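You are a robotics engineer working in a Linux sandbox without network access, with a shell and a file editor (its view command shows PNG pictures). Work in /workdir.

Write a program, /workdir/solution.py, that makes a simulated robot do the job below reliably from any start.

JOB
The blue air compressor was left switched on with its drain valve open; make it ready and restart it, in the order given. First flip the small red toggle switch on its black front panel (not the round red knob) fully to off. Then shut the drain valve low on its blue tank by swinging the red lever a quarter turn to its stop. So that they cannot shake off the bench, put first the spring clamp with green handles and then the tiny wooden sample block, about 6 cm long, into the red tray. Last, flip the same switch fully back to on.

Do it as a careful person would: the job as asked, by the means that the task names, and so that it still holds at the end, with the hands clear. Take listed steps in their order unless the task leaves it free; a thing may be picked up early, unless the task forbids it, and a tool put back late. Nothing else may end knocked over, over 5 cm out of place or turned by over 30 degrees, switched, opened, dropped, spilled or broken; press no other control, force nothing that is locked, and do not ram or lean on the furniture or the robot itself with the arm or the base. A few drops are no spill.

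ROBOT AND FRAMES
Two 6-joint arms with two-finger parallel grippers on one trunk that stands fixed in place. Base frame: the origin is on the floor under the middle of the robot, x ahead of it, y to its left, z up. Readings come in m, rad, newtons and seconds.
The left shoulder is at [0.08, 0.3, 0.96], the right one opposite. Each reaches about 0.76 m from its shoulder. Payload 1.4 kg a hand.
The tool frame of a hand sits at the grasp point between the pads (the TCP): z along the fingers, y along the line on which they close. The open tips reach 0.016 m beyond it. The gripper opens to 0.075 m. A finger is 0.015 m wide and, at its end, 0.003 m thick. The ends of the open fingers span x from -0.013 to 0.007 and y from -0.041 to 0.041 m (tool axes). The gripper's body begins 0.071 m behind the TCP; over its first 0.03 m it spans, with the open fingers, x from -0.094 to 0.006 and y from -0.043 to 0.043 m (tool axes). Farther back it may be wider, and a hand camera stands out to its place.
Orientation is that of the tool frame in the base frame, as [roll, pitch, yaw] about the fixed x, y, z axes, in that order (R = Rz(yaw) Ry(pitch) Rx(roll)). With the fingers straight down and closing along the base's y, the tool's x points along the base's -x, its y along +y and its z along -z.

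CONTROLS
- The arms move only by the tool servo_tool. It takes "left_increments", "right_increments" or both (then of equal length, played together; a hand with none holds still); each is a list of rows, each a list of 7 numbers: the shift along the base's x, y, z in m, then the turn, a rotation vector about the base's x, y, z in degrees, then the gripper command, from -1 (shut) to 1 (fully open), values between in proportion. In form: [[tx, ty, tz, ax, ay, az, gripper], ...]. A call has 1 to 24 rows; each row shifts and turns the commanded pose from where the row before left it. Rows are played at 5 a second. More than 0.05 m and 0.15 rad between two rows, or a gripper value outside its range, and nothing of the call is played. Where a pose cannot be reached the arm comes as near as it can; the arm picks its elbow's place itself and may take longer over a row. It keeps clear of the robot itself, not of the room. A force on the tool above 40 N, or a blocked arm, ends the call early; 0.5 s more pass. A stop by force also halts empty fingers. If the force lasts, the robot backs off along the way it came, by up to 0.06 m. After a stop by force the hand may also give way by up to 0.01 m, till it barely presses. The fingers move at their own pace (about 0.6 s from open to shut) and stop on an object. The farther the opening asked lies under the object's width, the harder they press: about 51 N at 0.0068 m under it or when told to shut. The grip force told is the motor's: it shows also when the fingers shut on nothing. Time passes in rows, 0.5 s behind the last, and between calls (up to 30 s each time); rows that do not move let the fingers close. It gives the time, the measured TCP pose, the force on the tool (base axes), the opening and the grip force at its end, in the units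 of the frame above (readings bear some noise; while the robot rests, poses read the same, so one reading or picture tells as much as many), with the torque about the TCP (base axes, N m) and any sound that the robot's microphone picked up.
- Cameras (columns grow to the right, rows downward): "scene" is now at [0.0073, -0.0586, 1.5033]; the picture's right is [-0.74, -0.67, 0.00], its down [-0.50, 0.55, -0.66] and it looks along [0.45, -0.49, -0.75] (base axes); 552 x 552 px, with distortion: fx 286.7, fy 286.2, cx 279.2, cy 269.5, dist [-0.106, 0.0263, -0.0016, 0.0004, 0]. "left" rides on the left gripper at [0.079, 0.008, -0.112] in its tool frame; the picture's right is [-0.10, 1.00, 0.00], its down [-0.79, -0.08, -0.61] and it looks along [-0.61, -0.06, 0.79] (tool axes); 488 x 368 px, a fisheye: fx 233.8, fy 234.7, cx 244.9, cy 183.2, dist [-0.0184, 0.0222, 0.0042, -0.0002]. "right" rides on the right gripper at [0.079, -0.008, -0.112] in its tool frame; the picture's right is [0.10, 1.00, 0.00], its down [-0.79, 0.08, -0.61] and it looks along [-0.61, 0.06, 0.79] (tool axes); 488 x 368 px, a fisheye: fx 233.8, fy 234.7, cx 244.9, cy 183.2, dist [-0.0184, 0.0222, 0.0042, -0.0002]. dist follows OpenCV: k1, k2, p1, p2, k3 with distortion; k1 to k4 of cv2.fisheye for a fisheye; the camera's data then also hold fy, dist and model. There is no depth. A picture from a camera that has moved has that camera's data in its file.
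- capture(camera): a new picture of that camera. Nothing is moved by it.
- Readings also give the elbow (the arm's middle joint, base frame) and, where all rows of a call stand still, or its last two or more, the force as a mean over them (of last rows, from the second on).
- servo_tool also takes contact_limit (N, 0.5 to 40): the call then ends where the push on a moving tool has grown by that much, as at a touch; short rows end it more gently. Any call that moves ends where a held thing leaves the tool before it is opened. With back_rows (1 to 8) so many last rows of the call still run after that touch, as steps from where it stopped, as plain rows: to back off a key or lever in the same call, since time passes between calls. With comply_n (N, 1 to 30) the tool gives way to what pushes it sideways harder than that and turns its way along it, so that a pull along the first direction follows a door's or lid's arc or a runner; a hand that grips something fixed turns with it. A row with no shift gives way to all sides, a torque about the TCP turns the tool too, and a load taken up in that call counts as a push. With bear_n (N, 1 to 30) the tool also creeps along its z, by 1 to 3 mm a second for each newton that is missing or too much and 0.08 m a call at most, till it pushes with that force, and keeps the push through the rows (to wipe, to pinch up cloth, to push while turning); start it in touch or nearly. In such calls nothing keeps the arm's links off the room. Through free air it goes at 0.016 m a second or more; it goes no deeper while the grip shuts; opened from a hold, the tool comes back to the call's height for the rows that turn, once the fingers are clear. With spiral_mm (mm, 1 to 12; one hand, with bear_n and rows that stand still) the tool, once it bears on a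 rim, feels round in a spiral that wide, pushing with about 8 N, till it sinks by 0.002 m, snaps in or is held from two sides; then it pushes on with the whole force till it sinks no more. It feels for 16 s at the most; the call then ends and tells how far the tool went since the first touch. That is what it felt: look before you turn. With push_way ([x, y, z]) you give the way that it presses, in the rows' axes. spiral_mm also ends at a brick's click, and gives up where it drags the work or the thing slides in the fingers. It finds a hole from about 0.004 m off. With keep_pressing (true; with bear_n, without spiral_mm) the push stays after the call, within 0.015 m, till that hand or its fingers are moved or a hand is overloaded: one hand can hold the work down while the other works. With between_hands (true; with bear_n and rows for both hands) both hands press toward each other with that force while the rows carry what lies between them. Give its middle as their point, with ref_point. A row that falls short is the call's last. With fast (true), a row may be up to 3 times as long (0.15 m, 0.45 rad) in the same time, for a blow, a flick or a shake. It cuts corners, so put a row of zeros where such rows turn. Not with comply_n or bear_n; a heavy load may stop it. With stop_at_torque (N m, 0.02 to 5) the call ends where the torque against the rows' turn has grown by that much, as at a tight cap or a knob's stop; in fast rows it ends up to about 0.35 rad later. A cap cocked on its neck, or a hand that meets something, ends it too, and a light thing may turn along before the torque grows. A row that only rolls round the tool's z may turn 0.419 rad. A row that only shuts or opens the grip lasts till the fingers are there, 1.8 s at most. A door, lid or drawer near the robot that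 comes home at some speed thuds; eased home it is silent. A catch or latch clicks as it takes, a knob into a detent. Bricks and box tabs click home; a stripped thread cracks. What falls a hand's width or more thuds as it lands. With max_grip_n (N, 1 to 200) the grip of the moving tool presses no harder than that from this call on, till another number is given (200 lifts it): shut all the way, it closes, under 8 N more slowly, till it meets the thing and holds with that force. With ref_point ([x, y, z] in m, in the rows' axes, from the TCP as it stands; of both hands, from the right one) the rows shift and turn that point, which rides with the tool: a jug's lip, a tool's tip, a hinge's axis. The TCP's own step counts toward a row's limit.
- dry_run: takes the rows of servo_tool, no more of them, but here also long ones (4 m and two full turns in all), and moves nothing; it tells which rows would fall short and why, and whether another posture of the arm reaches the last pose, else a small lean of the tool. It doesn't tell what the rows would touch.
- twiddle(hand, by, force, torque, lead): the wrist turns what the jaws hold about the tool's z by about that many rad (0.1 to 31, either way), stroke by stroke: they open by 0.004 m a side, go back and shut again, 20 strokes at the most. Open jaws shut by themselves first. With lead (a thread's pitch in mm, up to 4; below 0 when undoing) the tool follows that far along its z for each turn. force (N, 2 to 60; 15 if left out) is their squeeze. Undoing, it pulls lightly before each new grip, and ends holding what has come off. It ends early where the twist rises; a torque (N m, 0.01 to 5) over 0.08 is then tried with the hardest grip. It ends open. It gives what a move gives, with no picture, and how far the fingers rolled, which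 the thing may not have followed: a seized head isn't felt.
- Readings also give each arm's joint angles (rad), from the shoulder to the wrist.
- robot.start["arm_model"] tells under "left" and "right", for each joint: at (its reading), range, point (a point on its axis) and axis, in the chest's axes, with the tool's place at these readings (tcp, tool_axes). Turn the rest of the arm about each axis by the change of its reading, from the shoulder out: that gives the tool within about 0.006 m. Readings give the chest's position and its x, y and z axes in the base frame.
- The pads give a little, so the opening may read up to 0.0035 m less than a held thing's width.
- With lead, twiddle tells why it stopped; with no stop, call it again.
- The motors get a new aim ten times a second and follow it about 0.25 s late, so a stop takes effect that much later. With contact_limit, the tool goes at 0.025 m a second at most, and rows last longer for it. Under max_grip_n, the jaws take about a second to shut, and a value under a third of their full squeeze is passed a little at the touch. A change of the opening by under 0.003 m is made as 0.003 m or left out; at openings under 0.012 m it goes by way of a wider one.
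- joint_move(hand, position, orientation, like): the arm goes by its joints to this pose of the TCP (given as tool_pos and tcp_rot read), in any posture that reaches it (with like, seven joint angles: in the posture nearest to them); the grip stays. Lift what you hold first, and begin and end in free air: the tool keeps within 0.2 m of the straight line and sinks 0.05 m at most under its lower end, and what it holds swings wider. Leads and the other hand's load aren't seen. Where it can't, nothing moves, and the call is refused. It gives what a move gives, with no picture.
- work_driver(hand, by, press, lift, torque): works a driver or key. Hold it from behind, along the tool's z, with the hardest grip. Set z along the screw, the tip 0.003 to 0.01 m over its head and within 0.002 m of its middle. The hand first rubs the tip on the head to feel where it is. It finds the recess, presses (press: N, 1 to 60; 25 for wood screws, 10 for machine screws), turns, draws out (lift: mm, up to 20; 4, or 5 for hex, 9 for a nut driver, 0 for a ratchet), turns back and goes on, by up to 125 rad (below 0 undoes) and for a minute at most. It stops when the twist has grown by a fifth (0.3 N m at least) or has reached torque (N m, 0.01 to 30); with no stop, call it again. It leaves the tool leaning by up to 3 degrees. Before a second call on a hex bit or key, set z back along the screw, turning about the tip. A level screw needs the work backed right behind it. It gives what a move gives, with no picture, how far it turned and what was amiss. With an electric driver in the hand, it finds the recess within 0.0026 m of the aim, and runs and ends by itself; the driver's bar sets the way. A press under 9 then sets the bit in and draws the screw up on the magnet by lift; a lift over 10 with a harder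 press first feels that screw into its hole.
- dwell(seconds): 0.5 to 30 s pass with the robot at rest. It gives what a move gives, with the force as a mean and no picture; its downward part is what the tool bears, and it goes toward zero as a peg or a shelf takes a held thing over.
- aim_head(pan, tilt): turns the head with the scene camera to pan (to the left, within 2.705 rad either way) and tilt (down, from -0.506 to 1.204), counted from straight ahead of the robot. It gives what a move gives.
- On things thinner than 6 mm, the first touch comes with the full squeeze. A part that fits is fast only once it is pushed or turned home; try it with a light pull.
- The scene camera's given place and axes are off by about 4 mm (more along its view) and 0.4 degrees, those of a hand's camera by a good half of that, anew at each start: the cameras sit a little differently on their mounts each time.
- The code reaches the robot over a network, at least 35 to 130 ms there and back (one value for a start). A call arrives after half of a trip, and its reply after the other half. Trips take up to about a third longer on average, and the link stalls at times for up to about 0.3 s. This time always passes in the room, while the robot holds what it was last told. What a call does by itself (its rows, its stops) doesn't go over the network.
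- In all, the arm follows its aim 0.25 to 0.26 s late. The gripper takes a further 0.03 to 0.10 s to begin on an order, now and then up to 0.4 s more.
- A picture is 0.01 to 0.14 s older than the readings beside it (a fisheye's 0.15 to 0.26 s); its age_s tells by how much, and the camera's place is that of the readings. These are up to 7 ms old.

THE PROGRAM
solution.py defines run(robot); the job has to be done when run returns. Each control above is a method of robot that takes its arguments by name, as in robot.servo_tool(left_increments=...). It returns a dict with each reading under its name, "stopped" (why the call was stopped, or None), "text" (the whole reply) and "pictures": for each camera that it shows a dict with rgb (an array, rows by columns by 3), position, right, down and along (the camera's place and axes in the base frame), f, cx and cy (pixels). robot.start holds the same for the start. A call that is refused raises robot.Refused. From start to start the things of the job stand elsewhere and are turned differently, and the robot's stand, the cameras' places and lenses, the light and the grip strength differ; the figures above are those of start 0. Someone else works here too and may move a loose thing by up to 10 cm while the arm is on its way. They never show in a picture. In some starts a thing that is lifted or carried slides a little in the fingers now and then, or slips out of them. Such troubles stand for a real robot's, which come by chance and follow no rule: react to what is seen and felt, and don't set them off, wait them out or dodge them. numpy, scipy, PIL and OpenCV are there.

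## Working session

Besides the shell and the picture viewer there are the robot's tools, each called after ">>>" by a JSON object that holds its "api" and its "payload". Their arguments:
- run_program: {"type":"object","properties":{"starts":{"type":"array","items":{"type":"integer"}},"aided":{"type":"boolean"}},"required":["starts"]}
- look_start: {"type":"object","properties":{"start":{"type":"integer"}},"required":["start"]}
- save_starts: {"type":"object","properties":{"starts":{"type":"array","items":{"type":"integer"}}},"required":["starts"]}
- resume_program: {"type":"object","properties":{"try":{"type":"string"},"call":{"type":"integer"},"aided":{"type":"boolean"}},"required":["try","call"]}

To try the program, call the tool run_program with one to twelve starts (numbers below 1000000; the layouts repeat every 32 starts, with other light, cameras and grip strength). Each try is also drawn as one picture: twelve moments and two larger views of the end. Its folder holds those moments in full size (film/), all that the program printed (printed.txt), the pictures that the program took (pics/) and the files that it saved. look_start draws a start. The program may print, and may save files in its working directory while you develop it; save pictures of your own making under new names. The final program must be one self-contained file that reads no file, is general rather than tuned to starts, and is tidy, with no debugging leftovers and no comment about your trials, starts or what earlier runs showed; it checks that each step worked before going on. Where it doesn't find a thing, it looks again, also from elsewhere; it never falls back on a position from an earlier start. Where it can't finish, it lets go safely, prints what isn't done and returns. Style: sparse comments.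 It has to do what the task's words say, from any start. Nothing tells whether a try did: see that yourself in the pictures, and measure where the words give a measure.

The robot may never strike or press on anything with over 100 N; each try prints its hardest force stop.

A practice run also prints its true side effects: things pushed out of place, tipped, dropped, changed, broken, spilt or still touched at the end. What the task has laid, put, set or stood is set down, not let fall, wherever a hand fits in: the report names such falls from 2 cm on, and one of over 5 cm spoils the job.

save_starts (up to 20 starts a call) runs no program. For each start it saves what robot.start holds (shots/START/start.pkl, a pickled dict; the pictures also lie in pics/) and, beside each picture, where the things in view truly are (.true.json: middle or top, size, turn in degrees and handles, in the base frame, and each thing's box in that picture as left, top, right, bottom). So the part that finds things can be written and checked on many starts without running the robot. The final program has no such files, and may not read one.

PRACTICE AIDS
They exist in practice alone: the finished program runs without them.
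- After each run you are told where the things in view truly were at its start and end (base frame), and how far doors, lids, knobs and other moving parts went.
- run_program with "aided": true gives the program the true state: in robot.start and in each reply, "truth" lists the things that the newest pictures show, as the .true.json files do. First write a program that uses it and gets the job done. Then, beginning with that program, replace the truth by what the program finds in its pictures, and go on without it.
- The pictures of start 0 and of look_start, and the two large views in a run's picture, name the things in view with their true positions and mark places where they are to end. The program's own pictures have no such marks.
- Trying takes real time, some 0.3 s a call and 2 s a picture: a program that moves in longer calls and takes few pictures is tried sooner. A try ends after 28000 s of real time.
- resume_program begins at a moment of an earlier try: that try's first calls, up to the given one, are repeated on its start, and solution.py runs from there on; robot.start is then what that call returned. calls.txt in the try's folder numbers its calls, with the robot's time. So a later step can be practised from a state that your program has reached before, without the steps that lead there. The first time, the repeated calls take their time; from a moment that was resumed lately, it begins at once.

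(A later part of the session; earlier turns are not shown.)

```bash
cd /workdir && sed -n 330,870p solution.py
```

```text
            axes = facing(own - view.p, view.R[:, 1])
            a = first + cv2.convexHull(flattened(own - view.p, axes).astype(np.float32), returnPoints=False)[:, 0]
            b, first = np.roll(a, -1), first + len(own)
            ends = np.r_[0, np.cumsum(np.linalg.norm(uv[a] - uv[b], axis=1) + 1e-6)]
            n = int(np.clip(ends[-1] / step, 12, 120))
            at = (np.arange(n) + 0.5) * ends[-1] / n
            k = np.searchsorted(ends, at) - 1
            t = (at - ends[k]) / np.diff(ends)[k]
            points = rays[a[k]] + t[:, None] * (rays[b[k]] - rays[a[k]])
            points += 0.02 * (points - rays[a].mean(0)) * (1 if channel != 'shade' else -1)
            keep = np.full(n, channel is not None)
            for front, its_axes in fronts:
                keep &= ~inside(front, flattened(points, its_axes))
            fronts.append((flattened(rays[a], axes), axes))
            pieces.append((np.full(n, part)[keep], a[k][keep], b[k][keep], t[keep]))
        self.part, self.a, self.b, self.t = map(np.concatenate, zip(*pieces))
        self.channels = [channel for channel, _ in shape]

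    def points(self, shape, ahead=0.0):
        corners = np.vstack([c for _, c in shape])
        return corners[self.a] + (self.t + ahead)[:, None] * (corners[self.b] - corners[self.a])

    def drawn(self, shape, project):
        """Places and outward normals."""
        uv = project(self.points(shape))
        d = project(self.points(shape, 0.01)) - uv
        return uv, np.stack([d[:, 1], -d[:, 0]], -1) / (np.linalg.norm(d, axis=1, keepdims=True) + 1e-12)

    def read(self, maps, uv):
        """Each point's own channel at uv (points, n, 2)."""
        values = np.zeros(uv.shape[:-1], np.float32)
        for part in np.unique(self.part):
            values[self.part == part] = sample(maps[self.channels[part]], uv[self.part == part])
        return values

    def contrast(self, maps, hidden, uv, normal, gap):
        """How clear the edge is (-1 to 1) and whether it is in sight, at uv (points, n, 2)."""
        inner, outer = uv - gap * normal[:, None], uv + gap * normal[:, None]
        seen = sample(hidden.astype(np.float32), uv, 1.0) < 0.01
        return np.clip(self.read(maps, inner) - self.read(maps, outer), -1, 1) * seen, seen


def at_pose(shape, pose):
    return [(channel, placed(corners, pose)) for channel, corners in shape]


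def blurred(maps, shape, sigma):
    return {c: cv2.GaussianBlur(maps[c], (0, 0), sigma) for c, _ in shape if c}


def grid(reach, step):
    line = np.arange(-int(reach / step), int(reach / step) + 1) * step
    return np.stack(np.meshgrid(line, line), -1).reshape(-1, 2).astype(float)


def match(view, shape):
    """Per part: the mean clearness of its outline in sight, and the share of the outline that is in sight."""
    outline = Outline(view, shape, 3)
    uv, normal = outline.drawn(shape, view.project)
    value, seen = outline.contrast(view.maps, view.hidden, uv[:, None], normal, 2.0)
    total, count, sight = (np.bincount(outline.part, w, len(shape)) for w in (value[:, 0], None, seen[:, 0]))
    return total / np.maximum(sight, 1), sight / np.maximum(count, 1)


def likeness(view, shape, least_sight, in_glare=0.0):
    """How well a shape fits all round: half its outline's mean clearness, half that of the worst stretch."""
    outline = Outline(view, shape, 1.5)
    uv, normal = outline.drawn(shape, view.project)
    slack = 0.0012 * view.f[0] / np.linalg.norm(shape[0][1].mean(0) - view.p)
    probes = uv[:, None] + np.linspace(-slack, slack, 5)[:, None] * normal[:, None]
    value, seen = outline.contrast(view.maps, view.hidden, probes, normal, 2.0)
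    seen = seen.all(1)
    if seen.mean() < least_sight:
        return 0.0
    value = np.where(sample(view.maps['glare'], uv - 2 * normal) > 0.5, np.maximum(value.max(1), in_glare), value.max(1))[seen]
    window = np.ones(len(value) * len(shape) // 7 + 1)
    return (value.mean() + np.convolve(np.tile(value, 2), window / len(window), 'valid').min()) / 2


def refine(model, x, mean, sigma, reaches=(7, 5, 3, 2)):
    """Fits x to the edges nearby; model(x) gives (view, shape), and x has a prior (mean, sigma)."""
    x, mean, sigma = (np.array(v, float) for v in (x, mean, sigma))
    for reach in reaches:
        view, shape = model(x)
        outline = Outline(view, shape, 3)
        uv, normal = outline.drawn(shape, view.project)
        along = np.arange(-reach, reach + 0.1, 0.5)
        probes = uv[:, None] + along[:, None] * normal[:, None]
        drop = outline.read(view.maps, probes - normal[:, None]) - outline.read(view.maps, probes + normal[:, None])
        best = np.clip((drop * np.exp(-0.5 * (along / reach) ** 2)).argmax(1), 1, len(along) - 2)
        before, peak, after = (drop[np.arange(len(uv)), best + i] for i in (-1, 0, 1))
        offset = along[best] + np.clip(0.25 * (before - after) / np.minimum(before - 2 * peak + after, -1e-6), -0.5, 0.5)
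        weight = np.clip(peak / 0.5 - 0.3, 0, 1) * (sample(view.hidden.astype(np.float32), probes, 1.0).max(1) < 0.01)
        J = np.zeros((len(uv), len(x)))
        for i, nudge in enumerate(np.eye(len(x)) * 1e-4):
            moved_view, moved = model(x + nudge)
            J[:, i] = ((moved_view.project(outline.points(moved)) - uv) * normal).sum(1) / 1e-4
        step = np.zeros(len(x))
        for scale in (reach, reach / 2, reach / 3, reach / 3):
            w = weight * 0.2 / (1 + ((offset - J @ step) / scale) ** 2) ** 2
            step = np.linalg.solve(J.T @ (w[:, None] * J) + np.diag(sigma ** -2), J.T @ (w * offset) + (mean - x) / sigma ** 2)
        x = x + step
    return x


def search(view, shape, centre, reach, yaws, cell=0.09, pixel=0.003, keep=3):
    """Likely poses (x, y, yaw) of a shape on the bench within `reach` of `centre`, best first."""
    corners = np.vstack([c for _, c in shape])
    level = BENCH + corners[:, 2].mean()
    n = int((reach + cell + 2 * np.abs(corners[:, :2]).max()) / pixel)
    floor = grid(n, 1) * pixel + centre
    source = view.project(np.c_[floor, np.full(len(floor), level)]).reshape(2 * n + 1, -1, 2)
    maps = blurred({c: sample(view.maps[c], source) for c, _ in shape if c}, shape, 0.8)
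    hidden = sample(view.hidden.astype(np.float32), source, 1.0)
    tiles = 2 * int(np.ceil(reach / (2 * cell) - 0.5)) + 1
    shifts, found = grid(reach / tiles / pixel + 0.5, 1), []
    for middle in centre + grid(tiles // 2, 1) * 2 * reach / tiles:
        for yaw in yaws:
            posed = at_pose(shape, (*middle, yaw))
            outline = Outline(view, posed, 0.008 * view.f[0] / np.linalg.norm(np.r_[middle, level] - view.p))
            uv, normal = outline.drawn(posed, lambda P: (view.onto_level(P, level) - centre) / pixel + n)
            value, seen = outline.contrast(maps, hidden, uv[:, None] + shifts, -normal, 1.3)
            score = value.sum(0) / np.maximum(seen.sum(0), 0.8 * len(uv))
            found.append((score.max(), (*(middle + shifts[score.argmax()] * pixel), yaw)))
    poses = []
    for _, pose in sorted(found, reverse=True):
        if len(poses) < keep and all(np.hypot(pose[0] - p[0], pose[1] - p[1]) > 0.02 or
                                     abs(wrap(pose[2] - p[2])) > 0.6 for p in poses):
            poses.append(np.array(pose))
    return poses


def align(views, error, doubt, shape):
    """The joint error with which a shape of known place roughly covers its image; views(error) gives the View."""
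    view, shifts, best = views(error), grid(54, 3), (-np.inf,)
    maps = blurred(view.maps, shape, 2.0)
    for roll, ahead in itertools.product((-4 * DEG, 0, 4 * DEG), (-0.015, 0, 0.015)):
        trial = view.moved(view.p + ahead * view.R[:, 2], view.R @ rot(2, roll))
        outline = Outline(trial, shape, 5)
        uv, normal = outline.drawn(shape, trial.project)
        value = outline.contrast(maps, view.hidden, uv[:, None] + shifts, normal, 3.0)[0]
        k = value.mean(0).argmax()
        if value[:, k].mean() > best[0]:
            clear = value[:, k] > 0.3
            best = value[:, k].mean(), outline.points(shape)[clear], uv[clear] + shifts[k]
    _, points, uv = best
    return least_squares(lambda x: np.r_[0.1 * (views(x).project(points) - uv).ravel(), (x - error) / doubt],
                         error, x_scale=0.01).x


def redness(view, shape, part):
    """Sum over a part's image of how far it is red rather than not."""
    mask = np.zeros_like(view.hidden)
    view.cover(mask, shape[part][1], 0)
    return (np.minimum(view.maps['red'][(mask > 0) & (view.hidden == 0)], 1) - 0.5).sum()


def woody(view, corners, brightness, most_red):
    """Whether what these corners enclose is mostly of the colour of wood, and so bright against the picture."""
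    mask = np.zeros_like(view.hidden)
    view.cover(mask, (3 * corners + corners.mean(0)) / 4, 0)
    face = (mask > 0) & (view.hidden == 0)
    r, g, b = view.rgb[face].T.astype(float)
    bright = r + g + b > brightness * np.percentile(view.rgb[::4, ::4].sum(2)[view.hidden[::4, ::4] == 0], 75)
    warm = (r > 0.92 * np.maximum(g, b)) & ((b < 0.95 * r) | (r > 250))
    return (bright & warm & (view.maps['red'][face] < most_red)).sum() > 0.7 * face.sum() + 4


def rating(view, thing, pose, floor=0.0):
    shape = [(channel, corners + floor * UP) for channel, corners in at_pose(thing.shape, pose)]
    if thing.name != 'block':
        return likeness(view, shape, 0.25 if thing is TRAY and view.fisheye else 0.55)
    (_, top), (_, body) = shape
    if not (woody(view, top, 0.6, 0.5) and woody(view, body, 0.2, np.inf)):
        return 0.0
    # Where glare drowns the edges of the top, the shaded sides have to tell.
    return likeness(view, shape[:1], 0.55, 0.8 * match(view, shape)[0][1])


def candidates(view, thing, centre, reach, cell):
    yaws = np.arange(0, thing.period, 10 * DEG)
    return [pose for n in sorted({thing.known_by, len(thing.shape)})
            for pose in search(view, thing.shape[:n], centre, reach, yaws, cell, thing.pixel, 8 if reach > 0.2 else 5)]


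def fitted(view, shape, pose):
    return refine(lambda x: (view, at_pose(shape, x)), pose, pose, (0.05, 0.05, 0.5), (4, 3, 2, 2))


def bench_edge(view, pose):
    """Where the bench ends in front of the compressor, in its frame: at the first long step from light to dark."""
    ahead = np.arange(-0.25, -0.7, -0.004)
    uv = view.project(placed(box(ahead, np.arange(-0.45, 0.45, 0.01), (0,)), pose)).reshape(len(ahead), -1, 2)
    light, seen = sample(view.maps['bright'], uv), sample(view.hidden.astype(np.float32), uv, 1.0) < 0.01
    seen = seen[:-3] & seen[3:]
    drop = (np.clip(light[:-3] - light[3:], -0.25, 0.25) * seen).sum(1) / np.maximum(seen.sum(1), 20)
    return min(ahead[:-3][drop > 0.16][:1], default=-0.7) - 0.015


def find_compressor(view, shape):
    """Its pose, looked for around the bluest spots of the picture, or None."""
    floor = grid(1.2, 0.02)
    blue = cv2.GaussianBlur(np.minimum(view.maps['blue'], 1) * (view.hidden == 0), (0, 0), 5)
    blue = sample(blue, view.project(np.c_[floor, np.full(len(floor), BENCH + TANK_Z)]))
    for _ in range(4):
        seed = floor[blue.argmax()]
        blue[np.linalg.norm(floor - seed, axis=1) < 0.2] = 0
        yaws = np.arctan2(seed[1], seed[0]) + np.arange(-56, 57, 8) * DEG
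        poses = search(view, shape, seed * (1 - 0.08 / max(np.hypot(*seed), 0.1)), 0.13, yaws, 0.05, 0.005, 3)
        for pose in (fitted(view, shape, pose) for pose in poses):
            clear, sight = match(view, at_pose(shape, pose))
            if clear @ sight > 4.3:
                return pose
    return None


# Clearance: a hand is a cloud of points, a thing on the bench a few boxes (x, y, z ranges in its own frame).

PADDLE_BOX = ((-0.025, 0.0), (-0.097, -0.083), (0.164, 0.192))
LEVER_BOX = ((-0.012, 0.03), (-0.105, -0.05), (0.04, 0.096))
BOXES = {
    'compressor': [((0.0, 0.15), (-0.128, 0.128), (0.152, 0.37)), ((-0.012, 0.0), (-0.082, 0.082), (0.22, 0.262)),
                   ((-0.022, 0.0), (-0.02, 0.02), (0.158, 0.198)), ((-0.03, 0.0), (0.08, 0.12), (0.15, 0.2)),
                   ((0.015, 0.145), (-0.172, 0.172), (0.0, 0.16)), ((0.006, 0.15), (-0.132, -0.104), (0.0, 0.028)),
                   PADDLE_BOX, LEVER_BOX],
    'tray': [((-0.124, 0.124), sorted((s * 0.081, s * 0.089)), (0.0, TRAY_TOP)) for s in (-1, 1)] +
            [(sorted((s * 0.115, s * 0.124)), (-0.089, 0.089), (0.0, TRAY_TOP)) for s in (-1, 1)],
    'timber': [((-0.08, 0.08), (-0.019, 0.019), (0.0, 0.089))],
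    'clamp': [((-0.02, 0.062), (-0.024, 0.024), (0.0, 0.02)), ((-0.055, -0.02), (-0.034, 0.034), (0.0, 0.02)),
              ((-0.087, -0.055), (-0.044, 0.044), (0.0, 0.02))],
    'block': [((-0.03, 0.03), (-0.015, 0.015), (0.0, 0.019))]}
# Unknown things are taken to be low where the work is done, and tall to either side of it.
CLUTTER = 0.06
BOXES['compressor'] += [((-0.6, 0.2), sorted((s * 0.43, s * 1.2)), (0.0, 0.16)) for s in (-1, 1)]
LINK_RADIUS = 0.05
HOVER = 0.1


def lattice(corners, step=0.025):
    """Points over the faces of the box around these corners."""
    low, high = corners.min(0), corners.max(0)
    points = box(*(np.linspace(a, b, int((b - a) / step) + 2) for a, b in zip(low, high)))
    return points[(np.isclose(points, low) | np.isclose(points, high)).any(1)]


def pieces(x, y, z, step=0.04):
    """A box cut up so that a fisheye hardly bends the edges of a piece."""
    xs, ys = (np.linspace(a, b, int((b - a) / step) + 2) for a, b in (x, y))
    return [box(xs[i:i + 2], ys[j:j + 2], z) for i in range(len(xs) - 1) for j in range(len(ys) - 1)]


def hand_points(opening):
    """The points of the fingers, of the rest of the hand, and of the fingers' thick roots."""
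    finger, _, *rest = hand_parts(opening)
    stations = finger.reshape(4, 4, 3)
    rings = np.vstack([np.linspace(a, b, 4, endpoint=False) for a, b in zip(stations[:2], stations[1:])])
    finger = np.vstack([rings.reshape(-1, 3), (rings[:, 1] + rings[:, 3]) / 2])
    root = np.linspace(stations[2, 1], stations[2, 3], 6)
    return np.vstack([finger, finger * [1, -1, 1]]), np.vstack([*map(lattice, rest)]), np.vstack([root, root * [1, -1, 1]])


def box_distances(points, name, pose, without=()):
    """For each box of a thing: its ranges, and how far the points lie outside it."""
    x, y, z = np.moveaxis(((points - [*pose[:2], BENCH]) @ rot(2, pose[2])).astype(np.float32), -1, 0)
    for ranges in BOXES[name]:
        if ranges not in without:
            dx, dy, dz = (np.maximum(low - v, v - high) for v, (low, high) in zip((x, y, z), ranges))
            outside = np.sqrt(np.maximum(dx, 0) ** 2 + np.maximum(dy, 0) ** 2 + np.maximum(dz, 0) ** 2)
            yield ranges, outside + np.minimum(np.maximum(np.maximum(dx, dy), dz), 0)


def distance(points, poses, without=()):
    """From each point to the nearest box of the things at these poses."""
    nearest = np.full(points.shape[:-1], 1.0, np.float32)
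    for name, pose in poses.items():
        if name not in without:
            for _, outside in box_distances(points, name, pose, without):
                nearest = np.minimum(nearest, outside)
    return nearest


def clearance(points, shape):
    """About how far the nearest of these points lies outside a shape."""
    faces = [ConvexHull(corners).equations for _, corners in shape if np.ptp(corners[:, 2])]
    return min((points @ planes[:, :3].T + planes[:, 3]).max(1).min() for planes in faces)


def carried(points, p, R):
    return p[..., None, :] + points @ np.swapaxes(R, -1, -2)


def short(value, wanted):
    """By what share a value falls short of what is wanted, squared."""
    return np.maximum(1 - value / wanted, 0) ** 2


class Trouble(Exception):
    """A step cannot be done."""


class Arm:
    """One arm. `read` holds its joint readings; `error`, which the hand camera measures, makes them true."""

    FRICTION = np.array([4, 14, 8, 6, 5, 3]) * 1e-3
    STIFFNESS = np.array([80, 80, 80, 10, 10, 10])
    DOUBT = np.array([12, 15, 20, 45, 35, 35]) * 1e-3

    def __init__(self, world, robot, side):
        self.world, self.robot, self.side, self.sign = world, robot, side, 1 if side == 'left' else -1
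        self.chain = Chain(robot.start['arm_model'][side], np.array(robot.start['chest position']))
        self.error, self.grip = np.zeros(6), 1.0
        self.load, self.origin = [], None  # the parts of a held thing in the tool frame, and where it was taken
        self.note(robot.start)
        self.aim, self.adrift = self.read.copy(), False
        self.stalls = []  # postures that it did not get to
        self.drag = np.array([-self.FRICTION, self.FRICTION])  # how far each joint trails its aim, either way
        view, (p, R) = View(robot.start['pictures'][side]), self.pose()
        self.camera = view.moved(R.T @ (view.p - p), R.T @ view.R)

    def note(self, reply):
        R = Rotation.from_euler('xyz', reply[self.side + '_tcp_rot']).as_matrix()
        self.read = self.chain.ik(np.array(reply[self.side + '_tool_pos']), R)[0]
        self.width, self.reply = reply[self.side + '_width'], reply

    @property
    def q(self):
        return self.read + self.error

    def pose(self):
        return self.chain.fk(self.q)

    def solve(self, p, R):
        """Joint angles for poses, the elbow never quite straight, and the angle that is left to the nearest joint limit."""
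        q, beyond = self.chain.ik(p, R)
        # The straighter the elbow, the earlier the wrist may meet its stop.
        high = self.chain.high - 0.03 / np.maximum(q[..., 2:3], 0.2) * np.eye(6)[3]
        spare = np.minimum(q - self.error - self.chain.low - [0, 0, 0.25, 0, 0, 0], high - q + self.error)
        q = q + np.maximum(0.2 - q[..., 2:3], 0) * [0, -0.5, 1, -0.5, 0, 0]
        return q, np.where(beyond > 0, -1.0, spare.min(-1))

    def raised(self, q, height):
        """The shoulder alone lifts the hand: nearly straight up, and within reach from any posture."""
        radius = np.linalg.norm((self.chain.fk(q)[0] - self.chain.base)[..., :2], axis=-1) - self.chain.links[0]
        return q - (height / radius)[..., None] * np.eye(6)[1]

    def shunned(self, q):
        """How much like those that it did not get to these postures are, at whatever height."""
        return sum(short(np.abs(np.delete(q - stall, 1, -1)).max(-1), 0.4) for stall in self.stalls)

    def gaps(self, q, opening, poses, without=()):
        """Clearance of the fingers with the space between them, that of the rest, and the height of all but the tips."""
        p, R = self.chain.fk(q)
        fingers, rest, roots = hand_points(opening)
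        between = box((0,), np.linspace(0.004 - opening / 2, opening / 2 - 0.004, 11), (0.012,))
        fingers, between, roots, rest = (carried(points, p, R) for points in (np.vstack([fingers, *self.load]), between, roots, rest))
        joints = self.chain.joints(q)
        links = np.stack([joints[..., 1, :] * (1 - t) + joints[..., 2, :] * t for t in (0.0, 0.4, 0.7, 1.0)] +
                         [joints[..., 3, :] + 0.01 * UP], -2)
        gap = [distance(points, poses, without).min(-1) for points in (fingers, between, roots, rest, links)]
        return (np.min([gap[0], gap[1] - 0.004, gap[2] - 0.003], 0), np.minimum(gap[3], gap[4] - LINK_RADIUS),
                np.concatenate([roots[..., 2], rest[..., 2], links[..., 2] - LINK_RADIUS], -1).min(-1) - BENCH)

    def between(self, knots, step):
        """Joint angles along a path, the TCP going about `step` from one to the next."""
        out = [knots[0]]
        for a, b in zip(knots[:-1], knots[1:]):
            p, R = self.chain.fk(np.linspace(a, b, 9))
            turns = Rotation.from_matrix(R[1:] @ np.swapaxes(R[:-1], 1, 2)).magnitude()
            length = 8 * max(np.linalg.norm(np.diff(p, axis=0), axis=1).max(), 0.3 * turns.max())
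            out += list(np.linspace(a, b, int(length / step) + 2)[1:])
        return np.array(out)

    def play(self, aims, step=0.035, **options):
        """Leads the motors' aim through these readings. False if the robot stopped on the way or cut the aim short."""
        aims = np.clip(aims, self.chain.low + [0.01, 0.01, 0.15, 0.01, 0.01, 0.01], self.chain.high - 0.01)
        p, R = self.chain.fk(self.between([self.aim, *aims], step))
        turns = Rotation.from_matrix(R[1:] @ np.swapaxes(R[:-1], 1, 2)).as_rotvec(degrees=True)
        rows = np.c_[np.diff(p, axis=0), turns, np.full(len(turns), self.grip)]
        for part in np.array_split(rows, (len(rows) + 23) // 24):
            reply = self.robot.servo_tool(**{self.side + '_increments': part.tolist()}, **options)
            self.note(reply)
            if reply['stopped'] or 'out of reach' in reply['text']:
                for arm in self.world.arms:
                    arm.aim, arm.adrift = arm.read.copy(), True
                return False
        self.aim = aims[-1]
        return True

    def off(self, reading):
        """How far the hand is from where it would be at these readings: shift and turn."""
        p, R = self.chain.fk(np.array([self.read, reading]))
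        return np.array([np.linalg.norm(p[0] - p[1]), Rotation.from_matrix(R[0] @ R[1].T).magnitude()])

    def go(self, *path, step=0.035, within=None):
        """Moves through true joint angles, each aimed ahead by what friction holds it back. False if it is blocked."""
        path = np.array(path) - self.error
        for _ in range(5 if within else 1):
            start, lead, aims = self.read, self.aim - self.read, []
            for a, b in zip([start, *path], path):
                lead = np.select([b - a > 0.002, b - a < -0.002],
                                 [np.maximum(lead, self.drag[1]), np.minimum(lead, self.drag[0])], lead)
                aims += [a + lead, b + lead]
            if not self.play(aims, step):
                return False
            lag, moved = self.aim - self.read, self.read - start
            if (self.off(self.aim) > (0.04, 0.09)).any():
                self.play([self.read])
                self.adrift = True
                return False
            if len(path) == 1 and np.abs(moved).max() < 0.4:
                self.drag += 0.5 * (np.clip(lag, -0.04, 0.04) - self.drag) * (np.outer([-1, 1], moved) > 0.003)
            if within and (self.off(path[-1]) < (within, 12 * within)).all():
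                break
            path = path[-1:]
        return True

    def press(self, force):
        """Pushes with the fingertips by setting each joint's aim off as far as its stiffness asks."""
        p, R = self.chain.fk(self.read + np.vstack([np.zeros(6), 1e-5 * np.eye(6)]))
        tips = p + R @ TIP
        self.play([self.read + (tips[1:] - tips[0]) / 1e-5 @ force / self.STIFFNESS], step=0.02)

    def recover(self):
        """After a stop the motors' aim is not known; a move by the joints, in free air, sets it anew."""
        if self.adrift:
            keys = {'position': '_tool_pos', 'orientation': '_tcp_rot', 'like': '_joint angles'}
            try:
                reply = self.robot.joint_move(hand=self.side, **{k: self.reply[self.side + v] for k, v in keys.items()})
            except self.robot.Refused:
                return
            self.aim, self.adrift = self.read.copy(), False
            self.note(reply)

    def close_in(self, way):
        """Goes forward to way(0) in stages, which makes up errors without any joint turning back."""
        p, R = self.chain.fk(way(0.0))
        if not (self.go(way(0.025)) and self.go(way(0.02), within=0.003) and self.go(way(0.015), way(0.0), step=0.005)):
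            return False
        # What then lacks in depth is hardly made up, for the tips may be touching.
        lacking = max((p - self.pose()[0]) @ R[:, 2] - 0.002, 0)
        return lacking < 0.007 and self.go(self.solve(p - lacking * R[:, 2], R)[0], within=0.004)

    def draw_back(self, way):
        p, R = self.pose()
        self.go(self.solve(p - way * R[:, 2], R)[0], step=0.008)

    def set_grip(self, width):
        self.grip = float(np.clip(2 * width / 0.075 - 1, -1, 1))

    def open_to(self, width, **options):
        self.set_grip(width)
        self.play([self.aim], **options)

    def travel(self, goal, poses, within=None):
        """Goes to `goal` over the things on the bench, raising both ends of the way as much as is needed."""
        self.recover()
        start, routes = self.q, []
        for up, down in itertools.product((0.0, 0.05, 0.12, 0.22), repeat=2):
            a, b = self.raised(start, up), self.raised(goal, down)
            for fold in (0.0, 0.5):
                middle = (a + b) / 2 + fold * np.array([0, -1.0, 0.8, 0, 0, 0])
                knots = [start] + [a] * (up > 0) + [middle] * (fold > 0) + [b] * (down > 0) + [goal]
                if (np.array(knots[1:-1]).reshape(-1, 6) > self.chain.high - 0.03).any():
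                    continue
                q = self.between(knots, 0.02)
                fingers, rest, height = self.gaps(q, self.width, poses)
                p, R = self.chain.fk(q)
                tips = carried(np.vstack([TIP, *self.load]), p, R)[..., 2].min(-1) - BENCH
                away = np.minimum(*(np.linalg.norm((p - end)[:, :2], axis=1) for end in p[[0, -1]]))
                gap = np.minimum(np.minimum(fingers, rest), np.where(away > 0.03, np.minimum(tips, height) - CLUTTER, 1))
                cost = short(gap, 0.045).sum() + 0.004 * len(q)
                if self.load:  # what slips out of the fingers has to stay on the bench
                    cost += (short(self.world.from_edge(p), 0.14) * np.maximum(tips, 0) / 0.03).sum()
                routes.append((cost, gap.min() - min(gap[0], gap[-1], 0.02), knots))
        _, margin, knots = min(routes, key=lambda route: route[0] + 100 * (route[1] < -0.008))
        if margin < -0.008:
            raise Trouble('no free way for the %s arm' % self.side)
        if not self.go(*knots[1:], within=within):
            if self.load and self.width < 0.003:
                raise Trouble('the %s hand lost what it held' % self.side)
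            self.stalls.append(goal)
            raise Trouble('the %s arm was stopped on its way' % self.side)

    def views(self, view):
        """A picture of the hand camera as a function that gives its View for any joint angles."""
        view = view.moved(self.camera.p, self.camera.R).without(hand_parts(self.width)[:3] + self.load, 4)

        def at(q):
            p, R = self.chain.fk(q)
            return view.moved(p + R @ view.p, R @ view.R)
        return at

    def look(self):
        """A new picture, as a function that gives its View for any joint error."""
        self.note(self.robot.dwell(seconds=0.5))
        at, read = self.views(View(self.robot.capture(camera=self.side)['pictures'][self.side])), self.read
        return lambda error: at(read + error)

    def measured(self, views, marks):
        """The joint error with which shapes of known place fit a picture best."""
        fits = [refine(lambda x: (views(x), marks), guess, self.error, self.DOUBT, (20, 14, 10, 6, 4, 3))
                for guess in (self.error, align(views, self.error, self.DOUBT, marks))]
        return max(fits, key=lambda x: np.dot(*match(views(x), marks)) - 0.02 * (((x - self.error) / self.DOUBT) ** 2).sum())

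    def vantage(self, q, shape, poses):
        """Joint angles that hover near `q` and bring as much of a shape into sight as can be."""
        (p, R), at = self.chain.fk(q), self.views(self.camera)
        shift, height = np.array(list(itertools.product((-0.03, 0.0, 0.03, 0.06, 0.09), (HOVER, HOVER + 0.03)))).T
        q, spare = self.solve(p + np.outer(shift, R[:, 0] * [1, 1, 0]) / np.hypot(*R[:2, 0]), R)
        q = self.raised(q, height)
        fingers, rest, height_of_rest = self.gaps(q, 0.075, poses)
        sight = [np.mean([match(view.moved(view.p + [*off, 0], view.R), shape)[1] for off in grid(0.02, 0.02)[::2]])
                 for view in map(at, q)]
        cost = 2 * height + np.abs(shift) / 2 + 2 * short(np.minimum(fingers, rest), 0.035) + (spare < 0.04) * 10
        return q[(cost + short(height_of_rest, CLUTTER) - sight).argmin()]

    def lookout(self, place, poses):
        """The cost and the joint angles for seeing all round a place from as steeply above as can be."""
        heading = np.arctan2(*(place - self.chain.base[:2])[::-1])
        slant, yaw, pitch, roll = DEG * np.array(list(itertools.product(
            range(0, 41, 10), range(-40, 41, 20), range(30, 91, 10), range(-110, 111, 55)))).T
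        R = tool_rot(heading + yaw, pitch, roll)
        p = np.r_[place, BENCH] + 0.27 * (rot(2, heading) @ rot(1, -slant))[..., 2] - R @ self.camera.p
        q, spare = self.solve(p, R)
        view, around = self.camera.without(hand_parts(self.width)[:3], 4), grid(0.13, 0.065) + place
        hidden = sample(view.hidden.astype(np.float32), view.project((np.c_[around, np.full(25, BENCH)] - p[:, None]) @ R), 1.0)
        cost = 3 * hidden.mean(1) + slant + 0.1 * np.abs(q - self.q).max(1) + self.shunned(q) + 10 * (spare < 0.05)
        best = np.argsort(cost)[:80]
        cost = cost[best] + 10 * short(np.min(self.gaps(q[best], self.width, poses), 0), 0.04)
        return cost.min(), q[best[cost.argmin()]]

    def hidden_in(self, view):
        joints = self.chain.joints(self.q)
        cube = box(*[(-0.034, 0.034)] * 3) @ rot(2, self.q[0]).T
        links = np.vstack([np.linspace(a, b, 6) for a, b in zip(joints[:-1], joints[1:])])[:, None] + cube
        parts = [*links, *(carried(part, *self.pose()) for part in hand_parts(self.width))]
        return view.without([part for part in parts if ((part - view.p) @ view.R[:, 2]).min() > 0.05], 4)


class World:
    """What is known of the bench: poses (x, y, yaw) of its things and the angles of switch and lever."""
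```

```bash
cd /workdir && sed -n 870,1275p solution.py
```

```text
    """What is known of the bench: poses (x, y, yaw) of its things and the angles of switch and lever."""

    def __init__(self, robot):
        self.robot, self.arms = robot, [Arm(self, robot, side) for side in ('left', 'right')]
        self.poses, self.forms, self.angles = {}, {}, np.array([SWITCH_THROW, np.pi / 2])
        self.seen_from = {}  # each arm finds the compressor a few millimetres elsewhere
        self.hunch = False  # the block's place rests on a poor sight of it
        self.refuted = []  # places where the head camera saw a thing and the hand camera did not
        self.failed = {name: [] for name in FORMS}  # poses at which a thing did not come to lie flat
        self.mended = dict.fromkeys(FORMS, 0)  # how often a thing in the tray was to be taken up again
        self.handled, self.laid, self.setbacks = set(), set(), 0
        self.edge, self.timber_score = -1.0, 0.66
        self.eye = self.without_arms(View(robot.start['pictures']['scene']))
        self.centre = self.eye.onto_level(self.eye.p + self.eye.R[:, 2], BENCH)

    def rest(self, arm):
        """A posture high up and off to the side of the work."""
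        dx, dy = self.centre - arm.chain.base[:2]
        return np.array([np.clip(np.arctan2(dy, dx) + arm.sign * 70 * DEG, -1.6, 1.6), -0.5, 1.75, 0.55, 0, 0])

    def wake(self):
        for arm in self.arms:
            p, R = arm.pose()
            lifted = arm.solve(p + np.linspace(0, max(BENCH + 0.1 - p[2], 0), 3)[1:, None] * UP, R)[0]
            arm.go(*lifted, arm.raised(lifted[-1], 0.12), np.r_[arm.q[0], self.rest(arm)[1:]], self.rest(arm))

    def employ(self, arm):
        """Parks all arms but this one."""
        for other in self.arms:
            if other is not arm and np.abs(other.q - self.rest(other)).max() > 0.25:
                other.travel(self.rest(other), self.poses)

    def overview(self, spot):
        """A picture of the head camera, aimed at a spot on the bench."""
        self.robot.aim_head(pan=float(np.arctan2(spot[1], spot[0])),
                            tilt=float(min(np.arctan2(self.eye.p[2] - BENCH, np.hypot(*spot)), 1.2)))
        self.robot.dwell(seconds=0.5)
        return self.without_arms(View(self.robot.capture(camera='scene')['pictures']['scene']))

    def without_arms(self, view):
        for arm in self.arms:
            view = arm.hidden_in(view)
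        return view

    def survey(self):
        """Finds compressor and tray with the head camera, and the timber that stands in the way."""
        first, self.seen_from = self.centre, {}
        for turn in (0.0, 0.3, -0.3, 0.7, -0.7, 1.2, -1.2):
            self.centre = rot(2, turn)[:2, :2] @ first
            self.employ(None)
            pose = find_compressor(self.overview(self.centre), compressor_shape(*self.angles))
            if pose is None:
                continue
            self.poses['compressor'], self.centre = pose, placed(np.array([-0.26, -0.03, 0]), pose)[:2]
            self.employ(None)
            view = self.overview(rot(2, turn / 2)[:2, :2] @ self.centre)
            if self.get_bearings(view):
                self.mind_timber(self.eye)
                for name in FORMS:
                    self.spot(view, self.looks_of(name), 0.62)
                return
        raise Trouble('compressor and tray were not found')

    def get_bearings(self, view):
        """Places compressor, bench edge, tray and timber by a picture of the head camera. False if it shows no tray."""
        shape, old = compressor_shape(*self.angles), self.poses['compressor']
        self.shift_to(refine(lambda x: (view, at_pose(shape, x)), old, old, (0.02, 0.02, 0.05)))
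        self.edge = bench_edge(view, self.poses['compressor'])
        if not self.spot(view, [TRAY], 0.6):
            return False
        self.mind_timber(view)
        return True

    def shift_to(self, compressor):
        """The things keep their places to the compressor when a camera sees that a little elsewhere."""
        shift = (compressor - self.poses['compressor']) * [1, 1, 0]
        self.poses = {name: pose + shift for name, pose in self.poses.items()} | {'compressor': compressor}

    def mind_timber(self, view):
        if self.timber_score < 0.8:
            self.timber_score = self.spot(view, [TIMBER], self.timber_score) or self.timber_score

    def looks_of(self, name):
        return FORMS[name] if name in self.handled else FORMS[name][:1]

    def keep(self, thing, pose, score=1.0):
        if thing.name == 'block':
            self.hunch = score < 0.8
        if thing is TRAY and 'tray' in self.poses:
            for name in FORMS.keys() & self.poses:
                if self.in_tray(self.poses[name]):
                    self.poses[name] = self.poses[name] + [*(pose - self.poses['tray'])[:2], 0]
        self.forms[thing.name], self.poses[thing.name] = thing, pose
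        if thing.name == 'clamp' and 'block' in self.poses and distance(np.r_[self.poses['block'][:2], BENCH], {'clamp': pose}) <= 0:
            del self.poses['block']

    def others(self, *names):
        """The parts of the things on the bench but these."""
        shapes = {key: thing.shape for key, thing in self.forms.items() if key not in names}
        shapes['compressor'] = [(None, HOUSING), (None, TANK)]
        return [placed(corners, self.poses[key]) for key in shapes.keys() & self.poses for _, corners in shapes[key]]

    def in_tray(self, places, slack=0.0):
        x, y, yaw = self.poses['tray']
        return (np.abs((places[..., :2] - [x, y]) @ rot(2, yaw)[:2, :2]) - slack < TRAY_FLOOR_HALF).all(-1)

    def from_edge(self, places):
        x, y, yaw = self.poses['compressor']
        return (places[..., :2] - [x, y]) @ [np.cos(yaw), np.sin(yaw)] - self.edge

    def floor(self, pose):
        return TRAY_FLOOR * self.in_tray(pose)

    def edges(self, thing, pose):
        """The parts of a thing that it is fitted by, raised if it lies in the tray."""
        lift = self.floor(pose) * UP if thing.grips else 0.0
        return [(channel, corners + lift) for channel, corners in thing.shape[:thing.known_by]]

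    def propped(self, thing, pose):
        """Whether a pose is clearly tipped, and such that the thing could rest in it against another."""
        corners = placed(thing.corners(), pose)
        points = np.linspace(corners[:, None], corners[None], 5).reshape(-1, 3)
        low, high = corners[:, 2].min() - BENCH, corners[:, 2].max() - BENCH
        return (-0.012 < low < TRAY_TOP + 0.012 and high > 0.035 and abs(thing.tip[1]) < 70 * DEG and
                distance(points, self.poses, [thing.name]).min() < 0.015)

    def belief(self, view, thing, pose):
        """The rating of a thing at a pose, without what stands in front of it; 0 where it cannot be."""
        if self.from_edge(pose) < 0:
            return 0.0
        if not thing.grips:
            return rating(view, thing, pose)
        ends = placed(np.vstack([np.vstack([c, c.mean(0)]) for _, c in self.edges(thing, pose)]), pose)
        if thing.tip and not self.propped(thing, pose):
            return 0.0
        sight = (view.p - ends) / np.linalg.norm(view.p - ends, axis=1, keepdims=True)
        rays = ends + np.arange(0, 0.12, 0.004)[:, None, None] * sight
        screens = [placed(piece, self.poses[name]) for name in self.forms.keys() & self.poses.keys() - {thing.name, 'block'}
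                   for ranges, outside in box_distances(rays, name, self.poses[name]) if outside.min() < 0
                   for piece in pieces(*ranges)]
        return rating(view.without(screens + self.others(thing.name, 'tray', 'timber', 'block'), 0), thing, pose, self.floor(pose))

    def spot(self, view, forms, least, not_at=()):
        """Looks for a thing all over the work place. Its rating, or 0 if it is not found."""
        name, found = forms[0].name, [(0.0, 0.0, None, None)]
        beyond = [] if view.fisheye else [placed(box((self.edge - 0.02, self.edge - 0.3), (y, y + 0.1), (0,)),
                                                 self.poses['compressor']) for y in np.arange(-0.5, 0.5, 0.1)]
        areas = [(view.without(beyond + (self.others(name) if name != 'tray' else []), 1), self.centre, 0.36)]
        if forms[0].grips:
            areas.append((view.without(self.others(name, 'tray'), 0), self.poses['tray'][:2], 0.12))
        for rank, thing in enumerate(forms):
            for part, centre, reach in areas:
                for pose in candidates(part, thing, centre, reach, 0.12):
                    pose = fitted(part, self.edges(thing, pose), pose)
                    if all(np.hypot(*(pose - p)[:2]) > 0.03 for p in not_at):
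                        score = self.belief(part, thing, pose)
                        far = max(np.hypot(*(pose[:2] - self.centre)) - 0.25, 0)
                        found.append((score - far - 0.1 * (rank > 0) if score > least else 0.0, score, thing, pose))
            if max(entry[0] for entry in found) > 0.7:
                break
        merit, score, thing, pose = max(found, key=lambda entry: entry[0])
        if merit > 0:
            self.keep(thing, pose, score)
        return score if merit > 0 else 0.0

    def landmarks(self, arm, views, with_tray):
        """The known things that a hand's picture shows, and the arm's error as measured by them."""
        compressor = at_pose(compressor_shape(*self.angles), self.poses['compressor'])[2:]
        for marks in [at_pose(TRAY.shape, self.poses['tray']) + compressor] * with_tray + [compressor]:
            if match(views(arm.error), marks)[1].sum() > 0.35:
                error = arm.measured(views, marks)
                clear, sight = match(views(error), marks)
                sure = clear @ sight > 1.2 if marks is compressor else clear[0] > 0.75 and sight[0] > 0.3
                if sure and np.abs((error - arm.error) / arm.DOUBT).max() < 3:
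                    return marks, error
        return [], arm.error

    def look_down(self, arm, forms, near, reach=0.13):
        """Looks for a thing with the hand camera, and measures the arm's error by it and by its neighbours."""
        views, name = arm.look(), forms[0].name
        marks, error = self.landmarks(arm, views, name != 'tray')
        searched = views(error).without(self.others(name, 'tray', 'clamp', 'block'), 2)

        def fit(thing, pose, doubt=(0.006, 0.006, 0.06), reach=22 if name == 'tray' else 10, marks=marks, error=error):
            guess, doubt = np.r_[error, pose, thing.tip], np.r_[arm.DOUBT, doubt, (0.3, 0.3, 0.02)[:len(thing.tip)]]
            x = refine(lambda x: (views(x[:6]), at_pose(self.edges(thing.tipped(x[9:]), pose), x[6:9]) + marks),
                       guess, guess, doubt, [r for r in (45, 30, 22, 15, 10, 7, 5, 3, 2) if r <= reach])
            thing, x = thing.tipped(x[9:]), x[:9]
            expected = np.hypot(*(x[6:8] - near[:2])) < 0.025 and abs(wrap(x[8] - near[2], thing.period)) < 0.2
            score = self.belief(views(x[:6]), thing, x[6:]) + 0.15 * expected
            fits.append((score - 0.1 * (thing is not forms[0]) - 0.05 * (not marks), score, thing, x))

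        def best():
            return max(fits, key=lambda entry: entry[0])[1:]

        fits, known = [], self.forms.get(name, forms[0])
        fit(known, near)
        if name == 'tray' and best()[0] < 0.9:
            fit(TRAY, near, marks=[], error=arm.measured(views, at_pose(TRAY.shape, near)))
        if name == 'clamp' and best()[0] < 1:
            fit(known, near, reach=45)
            fit(known, near, reach=22, marks=[], error=arm.error)
        for thing in forms:
            if best()[0] < (1.0 if thing.tip else 0.85):
                for pose in candidates(searched, thing, near[:2], reach, 0.045):
                    fit(thing, pose, (0.05, 0.05, 0.5))
        score, thing, x = best()
        if score < (0.8 if name == 'block' and (self.hunch or np.hypot(*(x[6:8] - near[:2])) > 0.025) else 0.62):
            return False
        x[8] = near[2] + wrap(x[8] - near[2], thing.period)
        arm.error = x[:6]
        self.keep(thing, x[6:])
        self.mind_timber(views(arm.error))
        return True

    def look_over(self, name, near):
        """Looks for a thing from above a place, with the hand that gets there best."""
        (cost, q), arm = min(((arm.lookout(near[:2], self.poses), arm) for arm in self.arms), key=lambda o: o[0][0])
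        if cost > 4:
            return False
        self.employ(arm)
        arm.travel(q, self.poses)
        return self.look_down(arm, self.looks_of(name), near, 0.17)

    def confirm(self, name):
        """Looks from above for a thing whose place is in doubt, and strikes that place off if it is not there."""
        if not self.look_over(name, self.poses[name]):
            self.refuted.append(self.poses.pop(name))
        return name in self.poses

    def look_at_panel(self, arm):
        """Measures the arm's error against the compressor, and reads switch and lever."""
        views, guess = arm.look(), np.r_[0.8 * arm.error, self.poses['compressor'], self.angles]
        doubt = np.r_[arm.DOUBT, 0.006, 0.006, 0.02, 0.4, 0.4]

        def model(x):
            return views(x[:6]), at_pose(compressor_shape(*x[9:]), x[6:9])

        def fit(marks):
            x = refine(model, np.r_[arm.measured(views, marks), guess[6:]], guess, doubt, (12, 8, 6, 4))
            for part, control in enumerate((SWITCH, VALVE)):
                trials = [np.r_[x[:9 + part], angle, x[10 + part:]] for angle in np.linspace(*control.ends, 13)]
                x = max(trials, key=lambda trial: redness(*model(trial), part))
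            x = refine(model, x, np.r_[guess[:9], x[9:]], doubt, (5, 4, 3, 2))
            return x, *match(*model(x))
        shape = model(guess)[1]
        for marks in (shape[2:], shape, shape[:5]):
            x, clear, sight = fit(marks)
            if clear.sum() > 3.3:
                break
        if clear.sum() <= 3.3:
            return np.zeros(2, bool)
        read = (clear[:2] > 0.55) & (sight[:2] > 0.4)
        arm.error, self.angles = x[:6], np.where(read, x[9:], self.angles)
        self.shift_to(x[6:9])
        self.seen_from[arm] = x[6:9]
        return read


# The arms are too soft to push switch or lever over, but they twist well: each is pinched and turned about its axis.

class Control(NamedTuple):
    name: str
    part: int
    ends: tuple
    slack: float  # how near to an end it must be seen
    snaps: bool
    pivot: np.ndarray
    axis: tuple
    points: tuple  # where the handle points at angle 0
    radius: float  # where it is pinched
    size: tuple  # its length and width between the pads
    pad: float  # how far beyond the TCP the pads take it
    lead: float  # how far the jaws may be turned ahead of it
    box: tuple
    pitches: tuple
    rolls: tuple


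SWITCH = Control('switch', 0, (-SWITCH_THROW, SWITCH_THROW), 12 * DEG, True, SWITCH_PIVOT, (0, 1, 0), (-1, 0, 0),
                 0.016, (0.02, 0.007), 0.008, 27 * DEG, PADDLE_BOX, range(-20, 21, 2), range(-95, -84, 5))
VALVE = Control('valve', 1, (0.0, np.pi / 2), 4 * DEG, False, VALVE_PIVOT, (-1, 0, 0), (0, -1, 0),
                0.0185, (0.05, 0.0124), 0.006, 82 * DEG, LEVER_BOX, (6, 8, 10, 12, *range(16, 33, 4)), range(-112, -69, 6))
STAND_OFF = 0.055


def plan_stroke(world, control, goal, most_lead, blocked):
    """The arm, opening, turning axis and poses (p, R) of the best stroke toward `goal`, unlike those that were blocked."""
    pose, angle = world.poses['compressor'], np.clip(world.angles[control.part], *control.ends)
    frame, pivot = rot(2, pose[2]), placed(control.pivot, pose)
    along = frame @ Rotation.from_rotvec(angle * np.array(control.axis)).apply(control.points)
    axis = frame @ control.axis * (1 if goal > np.mean(control.ends) else -1)
    yaw, pitch, roll, swivel = np.array(list(itertools.product(
        range(-35, 26, 5), control.pitches, control.rolls, (0, 1)))).T
    R = frame @ tool_rot(yaw * DEG, pitch * DEG, roll * DEG)
    lead = wrap(np.arctan2(-R[..., 1] @ along, R[..., 1] @ np.cross(axis, along)) - 0.7, np.pi) + 0.7
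    askew = np.abs(R[..., 1] @ axis)
    keep = (lead > 0) & (lead < most_lead) & (askew < 0.37)
    dislike = 3 * askew ** 2 + (yaw * DEG) ** 2 + 0.2 * swivel
    dislike += sum(short(Rotation.from_matrix(R @ other.T).magnitude(), 0.25) for other in blocked)
    R, lead, swivel, dislike = (values[keep, None] for values in (R, lead, swivel, dislike))
    openings = np.minimum(0.074, 0.004 * np.round((np.c_[np.sin(lead), np.cos(lead)] @ control.size + 0.022) / 0.004))
    turns = np.arange(0, abs(goal - angle) + 0.27, 0.1)
    if control.snaps:  # the squeeze draws the paddle in line with the jaws, and it goes the last bit by itself
        dislike = dislike + 10 * np.maximum(abs(goal - angle) - 0.15 - turns - lead, 0) + turns
    else:
        dislike = dislike + 3 * (turns[-1] - turns)
    swing = Rotation.from_rotvec(turns[:, None] * axis).as_matrix()
    # The handle can swivel between the pads, which lets the fingers keep their heading.
    heading = apply(np.swapaxes(swing @ R, -1, -2), R[..., 2])
    R = swing @ R @ rot(1, swivel * np.arctan2(heading[..., 0], heading[..., 2]))
    p = pivot + control.radius * swing @ along - R @ [-0.002, 0, control.pad]
    best = (np.inf,)
    for arm in world.arms:
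        q, spare = arm.solve(p, R)[0], arm.solve(*shifted(p, R, pose, world.seen_from.get(arm, pose)))[1]
        back, spare_back = arm.solve(p - STAND_OFF * R[..., 2], R)
        fine = np.cumprod((spare > 0.03) & (spare_back > 0.03), 1) > 0
        cost = np.full(fine.shape, np.inf)
        for opening in np.unique(openings[fine[:, 0]]):
            these = fine & (openings == opening)[:, None]
            fingers, rest, height = np.min([arm.gaps(j[these], opening, world.poses, [control.box])
                                            for j in (q, (q + back) / 2, back)], 0)
            margin = np.min([fingers, rest - 0.004, height - 0.006], 0)
            cost[these] = np.select([margin > 0, margin > -0.004], [0, 10], np.inf) + short(spare[these], 0.2)
            cost[these] += arm.shunned(back[these])
            cost[these] += 3 * short(rest, 0.025) + 3 * short(height, 0.022) + 2 * short(fingers, 0.006)
        cost = np.maximum.accumulate(cost, 1) + dislike
        cost[:, :2] = np.inf
        k, last = np.unravel_index(cost.argmin(), cost.shape)
        if cost[k, last] < best[0]:
            best = cost[k, last], arm, openings[k], axis, p[k, :last + 1], R[k, :last + 1]
    if best[0] == np.inf and control.pad < 0.01:  # the very tips of the fingers reach a little farther
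        return plan_stroke(world, control._replace(pad=0.01), goal, most_lead, blocked)
    if best[0] == np.inf:
        raise Trouble('the %s is out of reach' % control.name)
    return best[1:]


def twist(arm, stroke, axis, limit):
    """Takes a pinched handle through the stroke's joint angles. True if it would not follow."""
    start = arm.read - stroke[0]
    for count, (before, q) in enumerate(zip(stroke, stroke[1:])):
        if count > 2 and q[2] < 0.33:  # near full stretch the hand does not keep its course
            break
        moved = arm.play([start + q + np.clip(q - before, -1.3 * arm.FRICTION, 1.3 * arm.FRICTION)], step=0.02)
        behind = Rotation.from_matrix(arm.chain.fk(arm.aim)[1] @ arm.chain.fk(arm.read)[1].T).as_rotvec() @ axis
        if behind > limit or not moved:
            return True
    return False


def set_control(world, control, goal):
    """Turns a control to one of its ends, stroke by stroke, until the hand camera shows it there."""
    twist_limit, most_lead, blocked = 0.125, control.lead, []
    for _ in range(14):
        if control.snaps and abs(world.angles[control.part] - goal) < control.slack:
            world.angles[control.part] = -goal
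        angle, planned = world.angles[control.part], world.poses['compressor']
        arm, opening, axis, places, axes = plan_stroke(world, control, goal, most_lead, blocked)

        def joints(back=0.0):
            p, R = shifted(places, axes, planned, world.poses['compressor'])
            return arm.solve(p - back * R[..., 2], R)[0]

        def inspect():
            for back in (0.0, 0.03, -0.02):
                if back:
                    arm.go(joints(STAND_OFF + back)[0])
                if world.look_at_panel(arm)[control.part]:
                    return world.angles[control.part]
            raise Trouble('the %s cannot be made out' % control.name)

        world.employ(arm)
        arm.set_grip(opening)
        arm.travel(joints(STAND_OFF)[0], world.poses)
        if abs(inspect() - angle) > 0.3:
            if abs(world.angles[control.part] - goal) < control.slack:
                return
            continue
        free = arm.go(joints(0.031)[0], within=0.005)
        world.look_at_panel(arm)
        in_reach = arm.solve(*shifted(places[0], axes[0], planned, world.poses['compressor']))[1] > -0.15
        if not (free and in_reach and arm.close_in(lambda back: joints(back)[0])):
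            arm.draw_back(0.03)
            blocked.append(axes[0])
            continue
        arm.open_to(0.0, max_grip_n=200)
        first = arm.pose()[1]
        stalled = arm.width > 0.003 and twist(arm, joints(), axis, twist_limit)
        turned = Rotation.from_matrix(arm.pose()[1] @ first.T).as_rotvec() @ axis
        arm.play([arm.read])
        arm.open_to(min(arm.width + 0.018, opening))
        if control.snaps:
            arm.draw_back(0.006)
            arm.press(4.5 * np.sign(goal) * UP)
            arm.set_grip(opening)
            arm.play([arm.read])
        arm.draw_back(0.045)
        arm.recover()
        arm.go(joints(STAND_OFF)[0])
        world.angles[control.part] = goal if control.snaps else max(angle - turned, goal)
        left = (inspect() - goal) * np.sign(np.mean(control.ends) - goal)
        # A long stroke may end just short of the stop; a short one is turned well past it.
        if left < (control.slack if control.snaps or abs(angle - goal) < 0.2 else 0.5 * DEG):
            return
        twist_limit = min(twist_limit + 0.03 * stalled, 0.2)
```

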